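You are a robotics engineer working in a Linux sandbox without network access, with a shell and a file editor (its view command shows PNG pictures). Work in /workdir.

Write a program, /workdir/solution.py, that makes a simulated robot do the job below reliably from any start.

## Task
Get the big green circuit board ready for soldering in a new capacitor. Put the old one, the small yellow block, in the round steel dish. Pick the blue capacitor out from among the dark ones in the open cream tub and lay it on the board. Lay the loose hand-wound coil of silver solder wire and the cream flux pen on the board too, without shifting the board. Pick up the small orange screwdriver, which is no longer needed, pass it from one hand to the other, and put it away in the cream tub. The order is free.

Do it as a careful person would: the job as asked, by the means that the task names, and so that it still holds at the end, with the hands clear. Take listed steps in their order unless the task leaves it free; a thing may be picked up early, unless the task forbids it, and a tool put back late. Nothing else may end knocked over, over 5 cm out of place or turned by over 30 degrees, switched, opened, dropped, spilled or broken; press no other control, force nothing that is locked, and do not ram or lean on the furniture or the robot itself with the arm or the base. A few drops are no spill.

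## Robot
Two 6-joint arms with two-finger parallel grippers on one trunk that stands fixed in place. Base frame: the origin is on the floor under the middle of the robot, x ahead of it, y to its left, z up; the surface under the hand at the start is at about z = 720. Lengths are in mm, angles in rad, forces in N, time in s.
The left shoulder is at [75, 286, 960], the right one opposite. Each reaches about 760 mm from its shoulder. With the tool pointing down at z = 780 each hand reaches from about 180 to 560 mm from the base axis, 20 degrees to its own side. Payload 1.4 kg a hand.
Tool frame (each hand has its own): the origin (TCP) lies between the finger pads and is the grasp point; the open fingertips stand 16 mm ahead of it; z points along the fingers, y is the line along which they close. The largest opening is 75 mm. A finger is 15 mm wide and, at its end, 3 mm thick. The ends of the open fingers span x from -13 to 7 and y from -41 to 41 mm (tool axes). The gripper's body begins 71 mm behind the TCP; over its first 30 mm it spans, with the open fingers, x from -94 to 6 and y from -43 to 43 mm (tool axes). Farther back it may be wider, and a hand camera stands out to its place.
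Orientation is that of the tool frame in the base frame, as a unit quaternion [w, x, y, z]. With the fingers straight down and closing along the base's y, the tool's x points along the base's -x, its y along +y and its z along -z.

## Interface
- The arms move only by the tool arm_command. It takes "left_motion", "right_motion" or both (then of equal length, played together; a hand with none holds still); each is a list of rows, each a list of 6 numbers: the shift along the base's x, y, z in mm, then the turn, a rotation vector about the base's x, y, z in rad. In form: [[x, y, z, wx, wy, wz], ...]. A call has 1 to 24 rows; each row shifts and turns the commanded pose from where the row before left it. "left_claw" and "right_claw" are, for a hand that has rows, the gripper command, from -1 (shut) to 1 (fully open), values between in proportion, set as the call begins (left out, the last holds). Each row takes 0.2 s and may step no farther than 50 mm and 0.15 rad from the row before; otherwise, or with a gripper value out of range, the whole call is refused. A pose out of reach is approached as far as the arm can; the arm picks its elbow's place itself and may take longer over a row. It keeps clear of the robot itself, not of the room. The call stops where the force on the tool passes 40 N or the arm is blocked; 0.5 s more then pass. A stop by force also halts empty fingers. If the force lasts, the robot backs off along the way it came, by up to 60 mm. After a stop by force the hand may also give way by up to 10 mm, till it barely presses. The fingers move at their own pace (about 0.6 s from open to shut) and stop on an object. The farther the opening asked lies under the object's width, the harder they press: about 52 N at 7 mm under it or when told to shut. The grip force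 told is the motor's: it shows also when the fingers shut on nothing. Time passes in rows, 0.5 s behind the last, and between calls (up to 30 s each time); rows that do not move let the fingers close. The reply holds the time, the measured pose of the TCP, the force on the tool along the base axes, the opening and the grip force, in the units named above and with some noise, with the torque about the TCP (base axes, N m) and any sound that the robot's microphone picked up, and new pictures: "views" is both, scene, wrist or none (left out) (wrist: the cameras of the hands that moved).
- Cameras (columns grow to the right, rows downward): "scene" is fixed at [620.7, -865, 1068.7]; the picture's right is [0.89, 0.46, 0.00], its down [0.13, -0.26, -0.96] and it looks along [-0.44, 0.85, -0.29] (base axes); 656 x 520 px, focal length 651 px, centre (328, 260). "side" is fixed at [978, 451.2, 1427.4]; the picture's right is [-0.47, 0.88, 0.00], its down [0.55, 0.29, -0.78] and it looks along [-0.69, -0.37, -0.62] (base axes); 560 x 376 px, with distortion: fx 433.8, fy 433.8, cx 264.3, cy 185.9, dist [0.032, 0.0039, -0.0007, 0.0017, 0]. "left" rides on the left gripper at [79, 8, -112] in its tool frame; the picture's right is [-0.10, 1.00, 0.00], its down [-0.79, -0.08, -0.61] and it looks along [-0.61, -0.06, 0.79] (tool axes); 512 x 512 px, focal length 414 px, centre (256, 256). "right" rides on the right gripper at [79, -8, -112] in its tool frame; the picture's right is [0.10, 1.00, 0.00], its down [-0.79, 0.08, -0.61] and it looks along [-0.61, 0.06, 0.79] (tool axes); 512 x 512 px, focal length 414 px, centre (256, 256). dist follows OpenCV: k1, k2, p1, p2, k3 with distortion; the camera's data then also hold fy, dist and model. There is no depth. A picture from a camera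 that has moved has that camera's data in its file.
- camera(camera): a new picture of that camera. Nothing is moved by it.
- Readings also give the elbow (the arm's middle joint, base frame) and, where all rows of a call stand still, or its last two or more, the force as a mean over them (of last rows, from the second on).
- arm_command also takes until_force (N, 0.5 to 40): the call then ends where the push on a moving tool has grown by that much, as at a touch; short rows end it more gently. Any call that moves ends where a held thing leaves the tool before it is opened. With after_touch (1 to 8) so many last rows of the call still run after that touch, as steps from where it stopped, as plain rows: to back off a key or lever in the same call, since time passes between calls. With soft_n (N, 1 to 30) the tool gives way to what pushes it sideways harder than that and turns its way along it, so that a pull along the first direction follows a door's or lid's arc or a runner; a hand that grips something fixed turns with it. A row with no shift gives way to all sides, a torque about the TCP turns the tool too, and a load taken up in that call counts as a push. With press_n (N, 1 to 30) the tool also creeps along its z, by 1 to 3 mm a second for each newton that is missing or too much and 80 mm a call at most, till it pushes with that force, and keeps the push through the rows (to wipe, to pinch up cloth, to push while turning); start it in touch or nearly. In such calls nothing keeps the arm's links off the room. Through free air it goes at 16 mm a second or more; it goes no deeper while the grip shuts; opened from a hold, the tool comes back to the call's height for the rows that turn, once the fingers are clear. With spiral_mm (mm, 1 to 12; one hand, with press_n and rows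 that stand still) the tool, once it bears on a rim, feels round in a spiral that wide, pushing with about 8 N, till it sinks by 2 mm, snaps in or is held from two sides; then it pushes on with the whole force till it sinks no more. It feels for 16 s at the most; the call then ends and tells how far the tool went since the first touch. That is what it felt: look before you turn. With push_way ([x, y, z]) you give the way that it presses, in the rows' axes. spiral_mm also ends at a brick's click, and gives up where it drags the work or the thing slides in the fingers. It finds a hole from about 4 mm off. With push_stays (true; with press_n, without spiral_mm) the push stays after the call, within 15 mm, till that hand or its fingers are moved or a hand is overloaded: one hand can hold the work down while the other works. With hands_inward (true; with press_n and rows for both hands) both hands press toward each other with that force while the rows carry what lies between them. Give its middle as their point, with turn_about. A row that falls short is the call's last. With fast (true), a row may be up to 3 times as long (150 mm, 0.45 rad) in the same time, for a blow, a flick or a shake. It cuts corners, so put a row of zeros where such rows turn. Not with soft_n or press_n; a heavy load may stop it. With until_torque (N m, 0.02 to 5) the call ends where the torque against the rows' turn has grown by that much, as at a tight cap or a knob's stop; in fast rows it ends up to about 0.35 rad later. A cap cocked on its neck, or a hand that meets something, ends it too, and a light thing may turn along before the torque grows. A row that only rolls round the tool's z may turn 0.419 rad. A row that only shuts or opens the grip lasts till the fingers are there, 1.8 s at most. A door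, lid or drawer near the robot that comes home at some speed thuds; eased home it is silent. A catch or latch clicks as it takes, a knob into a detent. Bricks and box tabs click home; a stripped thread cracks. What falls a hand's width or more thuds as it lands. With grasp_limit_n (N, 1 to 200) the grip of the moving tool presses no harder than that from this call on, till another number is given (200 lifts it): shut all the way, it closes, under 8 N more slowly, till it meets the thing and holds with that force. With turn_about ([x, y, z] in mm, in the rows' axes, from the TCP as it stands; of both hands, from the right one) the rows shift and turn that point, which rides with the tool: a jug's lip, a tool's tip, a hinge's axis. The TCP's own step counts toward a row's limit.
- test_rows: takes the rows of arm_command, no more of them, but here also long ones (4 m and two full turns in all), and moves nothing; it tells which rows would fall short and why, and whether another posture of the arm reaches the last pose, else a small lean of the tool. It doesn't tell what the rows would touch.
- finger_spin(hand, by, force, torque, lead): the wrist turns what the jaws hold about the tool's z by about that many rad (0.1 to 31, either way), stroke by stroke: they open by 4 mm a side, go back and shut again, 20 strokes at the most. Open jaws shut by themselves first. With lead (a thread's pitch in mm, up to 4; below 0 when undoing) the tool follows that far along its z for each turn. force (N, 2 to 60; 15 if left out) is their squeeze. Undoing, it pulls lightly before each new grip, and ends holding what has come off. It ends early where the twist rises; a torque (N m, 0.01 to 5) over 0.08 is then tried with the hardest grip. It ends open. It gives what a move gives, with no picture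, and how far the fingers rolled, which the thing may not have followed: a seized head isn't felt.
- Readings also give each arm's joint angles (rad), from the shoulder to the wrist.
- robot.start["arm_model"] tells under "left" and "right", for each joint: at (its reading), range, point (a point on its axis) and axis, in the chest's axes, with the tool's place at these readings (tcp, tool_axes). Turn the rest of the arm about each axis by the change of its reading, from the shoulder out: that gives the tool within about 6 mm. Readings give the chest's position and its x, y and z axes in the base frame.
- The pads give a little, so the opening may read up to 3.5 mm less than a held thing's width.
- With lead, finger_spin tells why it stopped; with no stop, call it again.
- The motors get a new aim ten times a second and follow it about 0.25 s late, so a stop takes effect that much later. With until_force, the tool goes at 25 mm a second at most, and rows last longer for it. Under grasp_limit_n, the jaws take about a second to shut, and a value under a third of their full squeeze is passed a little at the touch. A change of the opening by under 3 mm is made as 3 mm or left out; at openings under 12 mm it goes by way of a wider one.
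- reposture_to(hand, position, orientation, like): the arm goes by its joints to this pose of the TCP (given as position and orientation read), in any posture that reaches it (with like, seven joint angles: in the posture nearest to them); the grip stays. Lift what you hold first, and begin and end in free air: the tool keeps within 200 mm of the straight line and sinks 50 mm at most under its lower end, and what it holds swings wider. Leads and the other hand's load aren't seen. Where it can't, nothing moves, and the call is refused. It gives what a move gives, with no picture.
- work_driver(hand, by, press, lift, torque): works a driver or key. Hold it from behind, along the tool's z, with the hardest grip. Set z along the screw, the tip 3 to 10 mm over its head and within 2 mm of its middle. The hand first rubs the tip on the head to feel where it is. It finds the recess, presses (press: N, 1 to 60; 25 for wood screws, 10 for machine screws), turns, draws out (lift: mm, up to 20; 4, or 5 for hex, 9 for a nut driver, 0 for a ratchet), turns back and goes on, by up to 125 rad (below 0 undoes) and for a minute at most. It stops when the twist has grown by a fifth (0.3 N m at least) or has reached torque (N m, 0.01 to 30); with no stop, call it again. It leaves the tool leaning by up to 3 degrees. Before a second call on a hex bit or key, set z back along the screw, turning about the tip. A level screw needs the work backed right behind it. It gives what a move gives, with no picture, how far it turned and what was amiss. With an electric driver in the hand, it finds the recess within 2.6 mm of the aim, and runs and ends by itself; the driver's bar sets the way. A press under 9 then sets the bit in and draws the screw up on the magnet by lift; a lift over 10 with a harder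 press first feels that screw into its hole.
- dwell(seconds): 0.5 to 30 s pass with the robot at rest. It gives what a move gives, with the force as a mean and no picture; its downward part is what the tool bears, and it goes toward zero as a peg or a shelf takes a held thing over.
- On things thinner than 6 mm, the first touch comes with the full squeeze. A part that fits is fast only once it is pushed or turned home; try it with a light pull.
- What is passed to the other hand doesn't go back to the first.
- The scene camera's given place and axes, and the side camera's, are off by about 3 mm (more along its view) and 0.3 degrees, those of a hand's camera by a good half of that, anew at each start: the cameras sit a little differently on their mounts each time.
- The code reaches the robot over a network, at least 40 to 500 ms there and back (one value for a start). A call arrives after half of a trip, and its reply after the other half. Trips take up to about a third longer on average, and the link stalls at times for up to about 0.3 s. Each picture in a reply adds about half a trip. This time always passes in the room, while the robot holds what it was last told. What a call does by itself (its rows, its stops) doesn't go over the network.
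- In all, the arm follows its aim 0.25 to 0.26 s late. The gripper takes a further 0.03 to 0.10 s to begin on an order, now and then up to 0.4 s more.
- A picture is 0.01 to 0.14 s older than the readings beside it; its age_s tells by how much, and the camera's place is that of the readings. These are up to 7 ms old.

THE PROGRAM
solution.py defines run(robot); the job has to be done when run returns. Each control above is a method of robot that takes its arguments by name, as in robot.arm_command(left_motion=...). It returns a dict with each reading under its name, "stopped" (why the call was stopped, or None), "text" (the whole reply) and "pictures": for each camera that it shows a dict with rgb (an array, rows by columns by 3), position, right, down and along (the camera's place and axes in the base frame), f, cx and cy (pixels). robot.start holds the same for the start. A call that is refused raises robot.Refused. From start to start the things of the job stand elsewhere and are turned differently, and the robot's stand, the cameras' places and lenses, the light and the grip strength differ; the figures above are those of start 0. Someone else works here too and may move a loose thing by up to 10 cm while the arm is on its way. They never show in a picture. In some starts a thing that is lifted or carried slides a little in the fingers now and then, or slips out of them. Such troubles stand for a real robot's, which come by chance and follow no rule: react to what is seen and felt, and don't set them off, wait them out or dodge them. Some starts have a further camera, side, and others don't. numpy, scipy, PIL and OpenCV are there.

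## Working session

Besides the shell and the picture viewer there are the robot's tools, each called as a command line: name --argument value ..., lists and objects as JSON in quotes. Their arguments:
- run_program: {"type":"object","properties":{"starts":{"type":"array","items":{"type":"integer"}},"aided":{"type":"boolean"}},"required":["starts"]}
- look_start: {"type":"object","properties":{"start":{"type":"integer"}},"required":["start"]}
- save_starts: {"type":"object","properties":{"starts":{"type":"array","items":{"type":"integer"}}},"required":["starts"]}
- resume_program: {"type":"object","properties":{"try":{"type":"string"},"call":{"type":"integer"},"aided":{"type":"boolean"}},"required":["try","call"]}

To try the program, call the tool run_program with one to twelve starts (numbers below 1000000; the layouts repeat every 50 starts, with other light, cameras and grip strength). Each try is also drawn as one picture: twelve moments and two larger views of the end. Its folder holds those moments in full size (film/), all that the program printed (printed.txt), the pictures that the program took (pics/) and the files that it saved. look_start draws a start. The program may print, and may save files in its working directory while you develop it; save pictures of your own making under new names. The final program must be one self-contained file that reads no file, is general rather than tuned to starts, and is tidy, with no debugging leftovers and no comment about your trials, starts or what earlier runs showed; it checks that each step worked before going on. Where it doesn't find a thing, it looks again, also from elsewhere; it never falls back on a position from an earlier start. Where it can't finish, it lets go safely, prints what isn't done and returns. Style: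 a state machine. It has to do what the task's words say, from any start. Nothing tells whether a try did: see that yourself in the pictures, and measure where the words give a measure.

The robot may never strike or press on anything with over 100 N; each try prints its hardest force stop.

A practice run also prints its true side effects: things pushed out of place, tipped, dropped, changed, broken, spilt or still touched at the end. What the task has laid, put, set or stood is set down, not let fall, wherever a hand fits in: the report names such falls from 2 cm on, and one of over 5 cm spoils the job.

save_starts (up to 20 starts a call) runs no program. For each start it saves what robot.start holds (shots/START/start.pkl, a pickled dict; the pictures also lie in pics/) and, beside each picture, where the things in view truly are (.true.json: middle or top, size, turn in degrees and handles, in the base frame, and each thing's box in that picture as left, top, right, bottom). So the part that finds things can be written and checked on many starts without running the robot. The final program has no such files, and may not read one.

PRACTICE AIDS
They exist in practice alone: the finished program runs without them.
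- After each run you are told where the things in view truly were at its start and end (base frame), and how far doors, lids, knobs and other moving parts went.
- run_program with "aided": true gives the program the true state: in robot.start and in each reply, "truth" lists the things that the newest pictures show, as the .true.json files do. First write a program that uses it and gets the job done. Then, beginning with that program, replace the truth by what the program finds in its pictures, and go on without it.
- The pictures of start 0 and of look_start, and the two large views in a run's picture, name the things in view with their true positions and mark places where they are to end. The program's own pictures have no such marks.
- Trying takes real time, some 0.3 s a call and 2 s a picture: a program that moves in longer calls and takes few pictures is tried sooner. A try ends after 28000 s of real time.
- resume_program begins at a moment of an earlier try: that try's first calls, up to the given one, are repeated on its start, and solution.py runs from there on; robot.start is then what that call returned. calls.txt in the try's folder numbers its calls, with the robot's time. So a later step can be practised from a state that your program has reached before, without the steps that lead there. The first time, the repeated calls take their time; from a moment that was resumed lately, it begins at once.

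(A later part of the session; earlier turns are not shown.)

```bash
cd /workdir; mkdir -p dev; cat > dev/common.py <<'E'
import pickle, json, glob, os, numpy as np, cv2
def load(n):
    s=pickle.load(open(f'/workdir/shots/{n}/start.pkl','rb'))
    t={}
    for f in glob.glob(f'/workdir/shots/{n}/pics/*.true.json'):
        for th in json.load(open(f))['things']:
            t.setdefault(th['name'],th)
    return s,t
def sheet(ims,cols,path,labels=None):
    h=max(i.shape[0] for i in ims); w=max(i.shape[1] for i in ims)
    rows=(len(ims)+cols-1)//cols
    S=np.zeros((rows*h,cols*w,3),np.uint8)
    for k,i in enumerate(ims):
        if i.ndim==2: i=np.dstack([i]*3)
        i=np.ascontiguousarray(i.astype(np.uint8))
        if labels is not None: 
            i=i.copy(); cv2.putText(i,str(labels[k]),(4,16),0,0.55,(255,255,0),1)
        S[k//cols*h:k//cols*h+i.shape[0],k%cols*w:k%cols*w+i.shape[1]]=i
    cv2.imwrite(path,S[...,::-1])
E
cd dev; python3 -c "
from common import *
for n in range(20):
    s,t=load(n)
    print('==',n,list(s['pictures']), s['left_position'], s['right_position'], s['chest position'])
    for c in ('scene','side'):
        if c in s['pictures']:
            p=s['pictures'][c]; print('  ',c,p['position'],p['along'],p['f'],p['rgb'].shape)
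    for k,v in t.items():
        if 'microfarad' in k: continue
        print('    ',k,v['centre'],v.get('size'),v.get('yaw'),v.get('tilt'))
"
```

```text
== 0 ['scene', 'right', 'left', 'side'] [264.1, 64.9, 981.2] [318.6, -233.0, 980.8] [-0.0, -0.1, 959.9]
   scene [ 620.7 -865.  1068.7] [-0.4353  0.8518 -0.2915] 650.7 (520, 656, 3)
   side [ 978.   451.2 1427.4] [-0.6925 -0.3679 -0.6205] 433.8 (376, 560, 3)
     yellow film capacitor [381.0, -271.0, 727.0] [30.0, 20.0, 14.0] -3.0 0
     steel dish [497.0, -177.0, 745.0] [90.0, 88.0, 40.0] 11.0 1
     blue film capacitor [305.0, -71.0, 752.0] [44.0, 36.0, 18.0] -138.0 0
     green circuit board [289.0, 226.0, 731.0] [180.0, 350.0, 32.0] 172.0 5
     hand coil of solder [489.0, 421.0, 728.0] [101.0, 44.0, 8.0] 95.0 0
     flux pen [205.0, -319.0, 728.0] [115.0, 20.0, 21.0] 99.0 3
     orange screwdriver [342.0, -389.0, 726.0] [131.0, 12.0, 13.0] 18.0 0
     open parts tub [275.0, -102.0, 755.0] [176.0, 177.0, 70.0] -178.0 0
     black wire offcut [473.0, -214.0, 726.0] None None None
== 1 ['scene', 'right', 'left', 'side'] [262.9, 77.3, 1026.7] [310.5, -243.3, 1008.0] [0.1, -0.1, 960.0]
   scene [1126.8  386.7 1199. ] [-0.8381 -0.3839 -0.3876] 572.4 (520, 656, 3)
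   side [ 871.  -304.2 1611.2] [-0.4952  0.3217 -0.807 ] 399.0 (376, 560, 3)
     yellow film capacitor [443.0, -256.0, 727.0] [30.0, 20.0, 14.0] 160.0 0
     steel dish [545.0, -259.0, 744.0] [90.0, 88.0, 40.0] -91.0 0
     blue film capacitor [274.0, -62.0, 752.0] [44.0, 36.0, 18.0] -58.0 0
     green circuit board [344.0, 243.0, 731.0] [180.0, 350.0, 32.0] 9.0 5
     hand coil of solder [551.0, 355.0, 728.0] [101.0, 44.0, 8.0] 84.0 0
     flux pen [418.0, -329.0, 728.0] [115.0, 20.0, 21.0] 32.0 3
     orange screwdriver [345.0, -400.0, 726.0] [131.0, 12.0, 13.0] 6.0 0
     open parts tub [299.0, -97.0, 755.0] [176.0, 177.0, 70.0] -98.0 0
     black wire offcut [523.0, -264.0, 726.0] None None None
== 2 ['scene', 'right', 'left', 'side'] [269.1, 49.1, 1004.2] [228.4, -500.6, 980.1] [-0.2, 0.1, 960.0]
   scene [  679.4 -1339.6  1232.9] [-0.1974  0.9271 -0.3185] 714.3 (520, 656, 3)
   side [1108.1  212.  1532.7] [-0.6849 -0.2372 -0.689 ] 476.9 (376, 560, 3)
     yellow film capacitor [497.0, -376.0, 727.0] [30.0, 20.0, 14.0] -133.0 0
     steel dish [610.0, -224.0, 744.0] [90.0, 88.0, 40.0] 108.0 0
     blue film capacitor [427.0, -99.0, 752.0] [44.0, 36.0, 18.0] -155.0 0
     green circuit board [419.0, 241.0, 731.0] [180.0, 350.0, 32.0] 180.0 5
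     hand coil of solder [593.0, 296.0, 728.0] [101.0, 44.0, 8.0] -107.0 0
     flux pen [336.0, -308.0, 728.0] [115.0, 20.0, 21.0] 82.0 3
     orange screwdriver [467.0, -509.0, 726.0] [131.0, 12.0, 13.0] -140.0 0
     open parts tub [389.0, -120.0, 755.0] [176.0, 177.0, 70.0] 165.0 0
     red test probe [580.0, -26.0, 731.0] [120.0, 13.0, 14.0] -74.0 0
== 3 ['scene', 'right', 'left', 'side'] [315.0, 99.7, 980.5] [304.1, -250.8, 980.8] [0.0, -0.2, 960.1]
   scene [1103.1 -566.4 1061.6] [-0.8215  0.5308 -0.2085] 554.6 (520, 656, 3)
   side [1049.1 -852.2 1630.8] [-0.5384  0.5779 -0.6133] 522.1 (376, 560, 3)
     yellow film capacitor [449.0, -399.0, 727.0] [30.0, 20.0, 14.0] -74.0 0
     steel dish [559.0, -238.0, 744.0] [90.0, 88.0, 40.0] -10.0 0
     blue film capacitor [342.0, -65.0, 752.0] [44.0, 36.0, 18.0] -60.0 0
     green circuit board [328.0, 234.0, 731.0] [180.0, 350.0, 32.0] -163.0 5
     hand coil of solder [531.0, 326.0, 728.0] [101.0, 44.0, 8.0] -86.0 0
     flux pen [297.0, -429.0, 728.0] [115.0, 20.0, 21.0] -62.0 3
     orange screwdriver [400.0, -281.0, 726.0] [131.0, 12.0, 13.0] 45.0 0
     open parts tub [366.0, -101.0, 755.0] [176.0, 177.0, 70.0] -101.0 0
     black wire offcut [523.0, -264.0, 726.0] None None None
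== 4 ['scene', 'right', 'left', 'side'] [263.2, 77.1, 981.1] [301.3, -141.7, 981.5] [-0.0, -0.1, 960.2]
   scene [ 454.9 1009.5 1133.8] [-0.1259 -0.9308 -0.3433] 662.9 (520, 656, 3)
   side [ 908.2   -1.8 1704.1] [-0.5671  0.0206 -0.8234] 450.9 (376, 560, 3)
     yellow film capacitor [414.0, -221.0, 727.0] [30.0, 20.0, 14.0] -94.0 0
     steel dish [563.0, -214.0, 744.0] [90.0, 88.0, 40.0] 155.0 0
     blue film capacitor [356.0, -28.0, 752.0] [44.0, 36.0, 18.0] 159.0 0
     green circuit board [364.0, 359.0, 731.0] [180.0, 350.0, 32.0] 167.0 5
     hand coil of solder [541.0, 304.0, 728.0] [101.0, 44.0, 8.0] -90.0 0
     flux pen [381.0, -348.0, 728.0] [115.0, 20.0, 21.0] 64.0 3
     orange screwdriver [263.0, -329.0, 726.0] [131.0, 12.0, 13.0] 49.0 0
     open parts tub [315.0, -15.0, 755.0] [176.0, 177.0, 70.0] 119.0 0
     black wire offcut [523.0, -214.0, 726.0] None None None
== 5 ['scene', 'right', 'left', 'side'] [262.2, 73.4, 981.3] [237.1, -489.0, 979.1] [-0.2, 0.1, 960.0]
   scene [ 428.3 -925.8 1256.7] [-0.1251  0.8604 -0.494 ] 564.4 (520, 656, 3)
   side [1062.2 -608.3 1836.8] [-0.511   0.4426 -0.7369] 522.1 (376, 560, 3)
     yellow film capacitor [429.0, -272.0, 727.0] [30.0, 20.0, 14.0] 70.0 0
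     steel dish [528.0, -146.0, 747.0] [90.0, 88.0, 40.0] 85.0 6
     blue film capacitor [319.0, -85.0, 752.0] [44.0, 36.0, 18.0] -143.0 0
     green circuit board [286.0, 228.0, 731.0] [180.0, 350.0, 32.0] 0.0 5
     hand coil of solder [484.0, 394.0, 728.0] [101.0, 44.0, 8.0] -122.0 0
     flux pen [331.0, -263.0, 728.0] [115.0, 20.0, 21.0] -37.0 3
     orange screwdriver [339.0, -430.0, 726.0] [131.0, 12.0, 13.0] 51.0 0
     open parts tub [286.0, -113.0, 755.0] [176.0, 177.0, 70.0] 176.0 0
     red test probe [480.0, 24.0, 731.0] [120.0, 13.0, 14.0] -74.0 0
== 6 ['scene', 'right', 'left', 'side'] [290.6, 165.8, 980.9] [266.1, -454.4, 976.7] [-0.1, 0.0, 960.0]
   scene [ 678.5 -905.8 1071.8] [-0.3875  0.8806 -0.2728] 613.8 (520, 656, 3)
   side [ 976.7 -423.6 1559.2] [-0.5763  0.4028 -0.711 ] 456.9 (376, 560, 3)
     yellow film capacitor [440.0, -164.0, 727.0] [30.0, 20.0, 14.0] 40.0 0
     steel dish [548.0, -192.0, 744.0] [90.0, 88.0, 40.0] 46.0 0
     blue film capacitor [388.0, 54.0, 752.0] [44.0, 36.0, 18.0] -116.0 0
     green circuit board [323.0, 342.0, 731.0] [180.0, 350.0, 32.0] -6.0 5
     hand coil of solder [537.0, 352.0, 728.0] [101.0, 44.0, 8.0] -59.0 0
     flux pen [346.0, -276.0, 728.0] [115.0, 20.0, 21.0] -98.0 3
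     orange screwdriver [392.0, -417.0, 726.0] [131.0, 12.0, 13.0] -117.0 0
     open parts tub [371.0, 14.0, 755.0] [176.0, 177.0, 70.0] -157.0 0
     red test probe [530.0, 74.0, 731.0] [120.0, 13.0, 14.0] -74.0 0
== 7 ['scene', 'right', 'left', 'side'] [267.2, 61.8, 981.1] [310.1, -243.3, 981.0] [0.1, 0.2, 960.0]
   scene [ 765.8 -800.2 1077.1] [-0.4912  0.8273 -0.2727] 611.0 (520, 656, 3)
   side [1061.4 -180.9 1437.6] [-0.7544  0.1694 -0.6341] 437.3 (376, 560, 3)
     yellow film capacitor [475.0, -367.0, 727.0] [30.0, 20.0, 14.0] -120.0 0
     steel dish [555.0, -220.0, 745.0] [90.0, 88.0, 40.0] -155.0 1
     blue film capacitor [288.0, -65.0, 752.0] [44.0, 36.0, 18.0] -36.0 0
     green circuit board [375.0, 223.0, 731.0] [180.0, 350.0, 32.0] -1.0 5
     hand coil of solder [528.0, 276.0, 728.0] [101.0, 44.0, 8.0] -73.0 0
     flux pen [388.0, -287.0, 728.0] [115.0, 20.0, 21.0] 180.0 3
     orange screwdriver [277.0, -374.0, 726.0] [131.0, 12.0, 13.0] -62.0 0
     open parts tub [325.0, -88.0, 755.0] [176.0, 177.0, 70.0] -77.0 0
     black wire offcut [523.0, -264.0, 726.0] None None None
== 8 ['scene', 'right', 'left', 'side'] [285.5, 171.1, 1007.5] [275.2, -441.5, 1006.0] [-0.1, 0.1, 959.9]
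   scene [ 989.7 -609.1 1085.8] [-0.7646  0.6026 -0.2284] 564.5 (520, 656, 3)
   side [1010.3   77.2 1603.9] [-0.6962  0.0304 -0.7172] 491.1 (376, 560, 3)
     yellow film capacitor [425.0, -160.0, 727.0] [30.0, 20.0, 14.0] 83.0 0
     steel dish [509.0, -136.0, 744.0] [90.0, 88.0, 40.0] -23.0 0
     blue film capacitor [266.0, -22.0, 752.0] [44.0, 36.0, 18.0] -71.0 0
     green circuit board [302.0, 402.0, 731.0] [180.0, 350.0, 32.0] -6.0 5
     hand coil of solder [488.0, 383.0, 728.0] [101.0, 44.0, 8.0] -54.0 0
     flux pen [239.0, -225.0, 728.0] [115.0, 20.0, 21.0] -155.0 3
     orange screwdriver [275.0, -311.0, 726.0] [131.0, 12.0, 13.0] -175.0 0
     open parts tub [283.0, -62.0, 755.0] [176.0, 177.0, 70.0] -111.0 0
     red test probe [480.0, 74.0, 731.0] [120.0, 13.0, 14.0] -74.0 0
     ring magnifier [516.0, 222.0, 732.0] [55.0, 60.0, 16.0] -90.0 0
== 9 ['scene', 'right', 'left', 'side'] [271.0, 42.1, 981.8] [319.1, -233.7, 980.7] [-0.1, 0.0, 960.1]
   scene [ 896.4 -720.2 1252.3] [-0.5473  0.6859 -0.4796] 623.3 (520, 656, 3)
   side [1292.4   73.5 1802.8] [-0.7131 -0.0773 -0.6968] 522.1 (376, 560, 3)
     yellow film capacitor [473.0, -344.0, 727.0] [30.0, 20.0, 14.0] 80.0 0
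     steel dish [563.0, -170.0, 745.0] [90.0, 88.0, 40.0] 35.0 1
     blue film capacitor [303.0, -99.0, 752.0] [44.0, 36.0, 18.0] -69.0 0
     green circuit board [354.0, 239.0, 731.0] [180.0, 350.0, 32.0] 170.0 5
     hand coil of solder [550.0, 339.0, 728.0] [101.0, 44.0, 8.0] 103.0 0
     flux pen [324.0, -308.0, 728.0] [115.0, 20.0, 21.0] 169.0 3
     orange screwdriver [382.0, -421.0, 726.0] [131.0, 12.0, 13.0] 127.0 0
     open parts tub [321.0, -138.0, 755.0] [176.0, 177.0, 70.0] -109.0 0
     black wire offcut [523.0, -214.0, 726.0] None None None
== 10 ['scene', 'right', 'left', 'side'] [289.6, 167.8, 981.1] [311.8, -120.2, 981.2] [-0.0, -0.0, 960.0]
   scene [1169.9  315.6 1307.7] [-0.8417 -0.2385 -0.4844] 591.5 (520, 656, 3)
   side [1107.8  681.6 2304.2] [-0.4249 -0.332  -0.8422] 522.1 (376, 560, 3)
     yellow film capacitor [424.0, -195.0, 727.0] [30.0, 20.0, 14.0] 115.0 0
     steel dish [546.0, -166.0, 744.0] [90.0, 88.0, 40.0] 29.0 0
     blue film capacitor [332.0, 43.0, 752.0] [44.0, 36.0, 18.0] -41.0 0
     green circuit board [378.0, 324.0, 731.0] [180.0, 350.0, 32.0] -172.0 5
     hand coil of solder [541.0, 397.0, 728.0] [101.0, 44.0, 8.0] -75.0 0
     flux pen [378.0, -303.0, 728.0] [115.0, 20.0, 21.0] 150.0 3
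     orange screwdriver [357.0, -380.0, 726.0] [131.0, 12.0, 13.0] 175.0 0
     open parts tub [366.0, 16.0, 755.0] [176.0, 177.0, 70.0] -82.0 0
     black wire offcut [523.0, -164.0, 726.0] None None None
== 11 ['scene', 'right', 'left', 'side'] [313.8, 110.6, 981.2] [261.9, -461.6, 979.0] [-0.1, 0.0, 959.9]
   scene [1326.1  145.7 1205.4] [-0.9327 -0.1295 -0.3366] 550.8 (520, 656, 3)
   side [1352.7  -95.7 1837. ] [-0.7018  0.0728 -0.7086] 522.1 (376, 560, 3)
     yellow film capacitor [470.0, -221.0, 727.0] [30.0, 20.0, 14.0] -143.0 0
     steel dish [614.0, -104.0, 747.0] [90.0, 88.0, 40.0] -77.0 5
     blue film capacitor [435.0, -58.0, 752.0] [44.0, 36.0, 18.0] 126.0 0
     green circuit board [399.0, 329.0, 731.0] [180.0, 350.0, 32.0] 18.0 5
     hand coil of solder [574.0, 378.0, 728.0] [101.0, 44.0, 8.0] 90.0 0
     flux pen [352.0, -287.0, 728.0] [115.0, 20.0, 21.0] -152.0 3
     orange screwdriver [489.0, -378.0, 726.0] [131.0, 12.0, 13.0] -69.0 0
     open parts tub [407.0, -24.0, 755.0] [176.0, 177.0, 70.0] 85.0 0
     red test probe [580.0, 74.0, 731.0] [120.0, 13.0, 14.0] -74.0 0
== 12 ['scene', 'right', 'left', 'side'] [272.9, 20.1, 981.6] [314.6, -238.9, 981.3] [-0.1, 0.0, 959.9]
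   scene [1051.4  514.9 1303. ] [-0.7075 -0.502  -0.4975] 591.5 (520, 656, 3)
   side [1067.  -502.6 1479.5] [-0.6583  0.4057 -0.634 ] 449.9 (376, 560, 3)
     yellow film capacitor [462.0, -360.0, 727.0] [30.0, 20.0, 14.0] -165.0 0
     steel dish [563.0, -230.0, 744.0] [90.0, 88.0, 40.0] 74.0 0
     blue film capacitor [376.0, -120.0, 752.0] [44.0, 36.0, 18.0] 142.0 0
     green circuit board [372.0, 201.0, 731.0] [180.0, 350.0, 32.0] 0.0 5
     hand coil of solder [543.0, 344.0, 728.0] [101.0, 44.0, 8.0] 83.0 0
     flux pen [406.0, -371.0, 728.0] [115.0, 20.0, 21.0] 95.0 3
     orange screwdriver [420.0, -520.0, 726.0] [131.0, 12.0, 13.0] -138.0 0
     open parts tub [340.0, -95.0, 755.0] [176.0, 177.0, 70.0] 102.0 0
     black wire offcut [523.0, -264.0, 726.0] None None None
== 13 ['scene', 'right', 'left', 'side'] [268.0, 55.1, 981.1] [342.1, -245.8, 980.4] [0.0, -0.0, 959.9]
   scene [ 690.2 -842.  1188.9] [-0.3929  0.8113 -0.4329] 612.6 (520, 656, 3)
   side [ 919.7  445.8 1566.4] [-0.6166 -0.3532 -0.7036] 463.4 (376, 560, 3)
     yellow film capacitor [357.0, -259.0, 727.0] [30.0, 20.0, 14.0] -141.0 0
     steel dish [501.0, -238.0, 744.0] [90.0, 88.0, 40.0] 64.0 0
     blue film capacitor [307.0, -154.0, 752.0] [44.0, 36.0, 18.0] 129.0 0
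     green circuit board [324.0, 355.0, 731.0] [180.0, 350.0, 32.0] -175.0 5
     hand coil of solder [482.0, 334.0, 728.0] [101.0, 44.0, 8.0] -86.0 0
     flux pen [248.0, -304.0, 728.0] [115.0, 20.0, 21.0] -34.0 3
     orange screwdriver [330.0, -420.0, 726.0] [131.0, 12.0, 13.0] -122.0 0
     open parts tub [278.0, -122.0, 755.0] [176.0, 177.0, 70.0] 89.0 0
     black wire offcut [473.0, -214.0, 726.0] None None None
== 14 ['scene', 'right', 'left', 'side'] [268.8, 51.7, 981.6] [321.8, -228.6, 981.1] [0.1, -0.2, 960.2]
   scene [ 937.8 -714.1 1215.3] [-0.5613  0.6979 -0.4448] 574.2 (520, 656, 3)
   side [1000.7  356.5 1526.7] [-0.6223 -0.3569 -0.6967] 456.7 (376, 560, 3)
     yellow film capacitor [458.0, -226.0, 727.0] [30.0, 20.0, 14.0] 25.0 0
     steel dish [614.0, -204.0, 747.0] [90.0, 88.0, 40.0] -77.0 5
     blue film capacitor [427.0, -111.0, 752.0] [44.0, 36.0, 18.0] 140.0 0
     green circuit board [433.0, 234.0, 731.0] [180.0, 350.0, 32.0] -3.0 5
     hand coil of solder [577.0, 255.0, 728.0] [101.0, 44.0, 8.0] 104.0 0
     flux pen [318.0, -322.0, 728.0] [115.0, 20.0, 21.0] -94.0 3
     orange screwdriver [476.0, -417.0, 726.0] [131.0, 12.0, 13.0] -16.0 0
     open parts tub [392.0, -85.0, 755.0] [176.0, 177.0, 70.0] 99.0 0
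     black wire offcut [573.0, -264.0, 726.0] None None None
== 15 ['scene', 'right', 'left', 'side'] [245.8, 115.9, 1033.6] [312.1, -115.8, 980.9] [0.1, -0.1, 960.0]
   scene [1191.8  280.3 1253.2] [-0.8806 -0.2095 -0.425 ] 567.2 (520, 656, 3)
   side [1053.  -328.2 1376.6] [-0.7048  0.387  -0.5945] 482.1 (376, 560, 3)
     yellow film capacitor [393.0, -168.0, 727.0] [30.0, 20.0, 14.0] -85.0 0
     steel dish [551.0, -160.0, 744.0] [90.0, 88.0, 40.0] 13.0 0
     blue film capacitor [356.0, -35.0, 752.0] [44.0, 36.0, 18.0] 39.0 0
     green circuit board [365.0, 337.0, 731.0] [180.0, 350.0, 32.0] -169.0 5
     hand coil of solder [543.0, 342.0, 728.0] [101.0, 44.0, 8.0] -68.0 0
     flux pen [280.0, -228.0, 728.0] [115.0, 20.0, 21.0] 70.0 3
     orange screwdriver [449.0, -299.0, 726.0] [131.0, 12.0, 13.0] 79.0 0
     open parts tub [388.0, -6.0, 755.0] [176.0, 177.0, 70.0] -2.0 0
     black wire offcut [523.0, -164.0, 726.0] None None None
== 16 ['scene', 'right', 'left', 'side'] [295.7, 155.0, 1011.0] [298.3, -147.5, 1029.4] [0.0, -0.1, 959.9]
   scene [1283.6    3.5 1188.7] [-0.9489  0.0133 -0.3152] 583.2 (520, 656, 3)
   side [ 948.4  618.4 1436.3] [-0.6189 -0.4999 -0.6059] 489.6 (376, 560, 3)
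     yellow film capacitor [441.0, -225.0, 727.0] [30.0, 20.0, 14.0] -99.0 0
     steel dish [564.0, -154.0, 747.0] [90.0, 88.0, 40.0] -77.0 5
     blue film capacitor [339.0, -63.0, 752.0] [44.0, 36.0, 18.0] 36.0 0
     green circuit board [325.0, 354.0, 731.0] [180.0, 350.0, 32.0] -180.0 5
     hand coil of solder [533.0, 320.0, 728.0] [101.0, 44.0, 8.0] 71.0 0
     flux pen [367.0, -224.0, 728.0] [115.0, 20.0, 21.0] -117.0 3
     orange screwdriver [341.0, -376.0, 726.0] [131.0, 12.0, 13.0] -44.0 0
     open parts tub [373.0, -35.0, 755.0] [176.0, 177.0, 70.0] -5.0 0
     black wire offcut [523.0, -214.0, 726.0] None None None
== 17 ['scene', 'right', 'left', 'side'] [261.9, 73.7, 1018.8] [333.6, -209.2, 980.9] [0.1, 0.2, 960.1]
   scene [ 924.   653.3 1228.7] [-0.6348 -0.6452 -0.4253] 593.5 (520, 656, 3)
   side [ 930.6  130.7 1633.7] [-0.6079 -0.1394 -0.7817] 454.5 (376, 560, 3)
     yellow film capacitor [402.0, -254.0, 727.0] [30.0, 20.0, 14.0] -88.0 0
     steel dish [573.0, -232.0, 744.0] [90.0, 88.0, 40.0] 4.0 0
     blue film capacitor [363.0, -137.0, 752.0] [44.0, 36.0, 18.0] 136.0 0
     green circuit board [316.0, 248.0, 731.0] [180.0, 350.0, 32.0] -4.0 5
     hand coil of solder [543.0, 276.0, 728.0] [101.0, 44.0, 8.0] -87.0 0
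     flux pen [275.0, -312.0, 728.0] [115.0, 20.0, 21.0] -103.0 3
     orange screwdriver [428.0, -382.0, 726.0] [131.0, 12.0, 13.0] 83.0 0
     open parts tub [330.0, -109.0, 755.0] [176.0, 177.0, 70.0] 95.0 0
     black wire offcut [523.0, -264.0, 726.0] None None None
== 18 ['scene', 'right', 'left', 'side'] [262.7, 79.6, 981.6] [241.8, -485.6, 978.8] [0.0, 0.1, 960.0]
   scene [1269.9  188.  1113.3] [-0.9541 -0.1682 -0.2477] 557.8 (520, 656, 3)
   side [ 637.  -683.6 1548.5] [-0.294   0.5743 -0.764 ] 416.4 (376, 560, 3)
     yellow film capacitor [461.0, -311.0, 727.0] [30.0, 20.0, 14.0] -138.0 0
     steel dish [547.0, -174.0, 745.0] [90.0, 88.0, 40.0] -109.0 2
     blue film capacitor [318.0, -101.0, 752.0] [44.0, 36.0, 18.0] 46.0 0
     green circuit board [349.0, 306.0, 731.0] [180.0, 350.0, 32.0] 12.0 5
     hand coil of solder [532.0, 295.0, 728.0] [101.0, 44.0, 8.0] 76.0 0
     flux pen [282.0, -233.0, 728.0] [115.0, 20.0, 21.0] -177.0 3
     orange screwdriver [322.0, -428.0, 726.0] [131.0, 12.0, 13.0] -41.0 0
     open parts tub [347.0, -68.0, 755.0] [176.0, 177.0, 70.0] 5.0 0
     red test probe [530.0, 24.0, 731.0] [120.0, 13.0, 14.0] -74.0 0
== 19 ['scene', 'right', 'left', 'side'] [262.4, 71.9, 981.3] [249.6, -474.0, 1028.5] [0.0, -0.1, 960.1]
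   scene [ 873.2 -799.6 1185.3] [-0.5808  0.7236 -0.3729] 595.1 (520, 656, 3)
   side [ 676.2  773.9 1431.3] [-0.3254 -0.6752 -0.662 ] 365.6 (376, 560, 3)
     yellow film capacitor [412.0, -291.0, 727.0] [30.0, 20.0, 14.0] -101.0 0
     steel dish [549.0, -186.0, 744.0] [90.0, 88.0, 40.0] 117.0 0
     blue film capacitor [390.0, -38.0, 752.0] [44.0, 36.0, 18.0] -158.0 0
     green circuit board [328.0, 285.0, 731.0] [180.0, 350.0, 32.0] 179.0 5
     hand coil of solder [533.0, 420.0, 728.0] [101.0, 44.0, 8.0] 111.0 0
     flux pen [285.0, -264.0, 728.0] [115.0, 20.0, 21.0] -98.0 3
     orange screwdriver [366.0, -427.0, 726.0] [131.0, 12.0, 13.0] -98.0 0
     open parts tub [351.0, -56.0, 755.0] [176.0, 177.0, 70.0] 161.0 0
     red test probe [530.0, 24.0, 731.0] [120.0, 13.0, 14.0] -74.0 0
```

```bash
cd /workdir/dev; python3 -c "
from common import *
L=[load(n) for n in range(36)]
print([n for n in range(36) if 'side' not in L[n][0]['pictures']])
sheet([L[n][0]['pictures']['scene']['rgb'] for n in range(1,10)],3,'a.png',list(range(1,10)))
sheet([L[n][0]['pictures']['side']['rgb'] for n in range(0,12)],3,'b.png',list(range(0,12)))
sheet([L[n][0]['pictures'][c]['rgb'] for n in range(0,6) for c in ('right','left')],4,'c.png')
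import collections
D=collections.defaultdict(list)
for s,t in L:
    for k,v in t.items(): D[k].append(v['centre'])
for k,v in D.items():
    v=np.array(v); print(k,len(v),v.min(0),v.max(0))
"
```

```text
[]
yellow film capacitor 36 [ 353. -413.  727.] [ 497. -160.  727.]
steel dish 36 [ 497. -259.  744.] [ 614. -104.  747.]
blue film capacitor 36 [ 264. -168.  752.] [435.  54. 752.]
green circuit board 36 [263. 176. 731.] [433. 402. 731.]
hand coil of solder 36 [482. 241. 728.] [605. 438. 728.]
flux pen 36 [ 205. -429.  728.] [ 418. -224.  728.]
orange screwdriver 36 [ 216. -520.  726.] [ 528. -281.  726.]
open parts tub 36 [ 275. -139.  755.] [407.  16. 755.]
brown four microfarad capacitor 36 [ 227. -178.  755.] [442.  59. 755.]
black one microfarad capacitor 36 [ 229. -167.  752.] [443.  43. 752.]
brown five microfarad capacitor 36 [ 230. -173.  734.] [439.  50. 734.]
black two microfarad capacitor 35 [ 226. -171.  733.] [446.  46. 733.]
black point-three microfarad capacitor 36 [ 267. -153.  732.] [418.  46. 732.]
black eight microfarad capacitor 36 [ 254. -179.  733.] [446.  61. 733.]
black wire offcut 21 [ 473. -264.  726.] [ 573. -164.  726.]
black one-point-five microfarad capacitor 36 [ 236. -168.  730.] [429.  28. 730.]
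red test probe 15 [480. -26. 731.] [580.  74. 731.]
ring magnifier 1 [516. 222. 732.] [516. 222. 732.]
```

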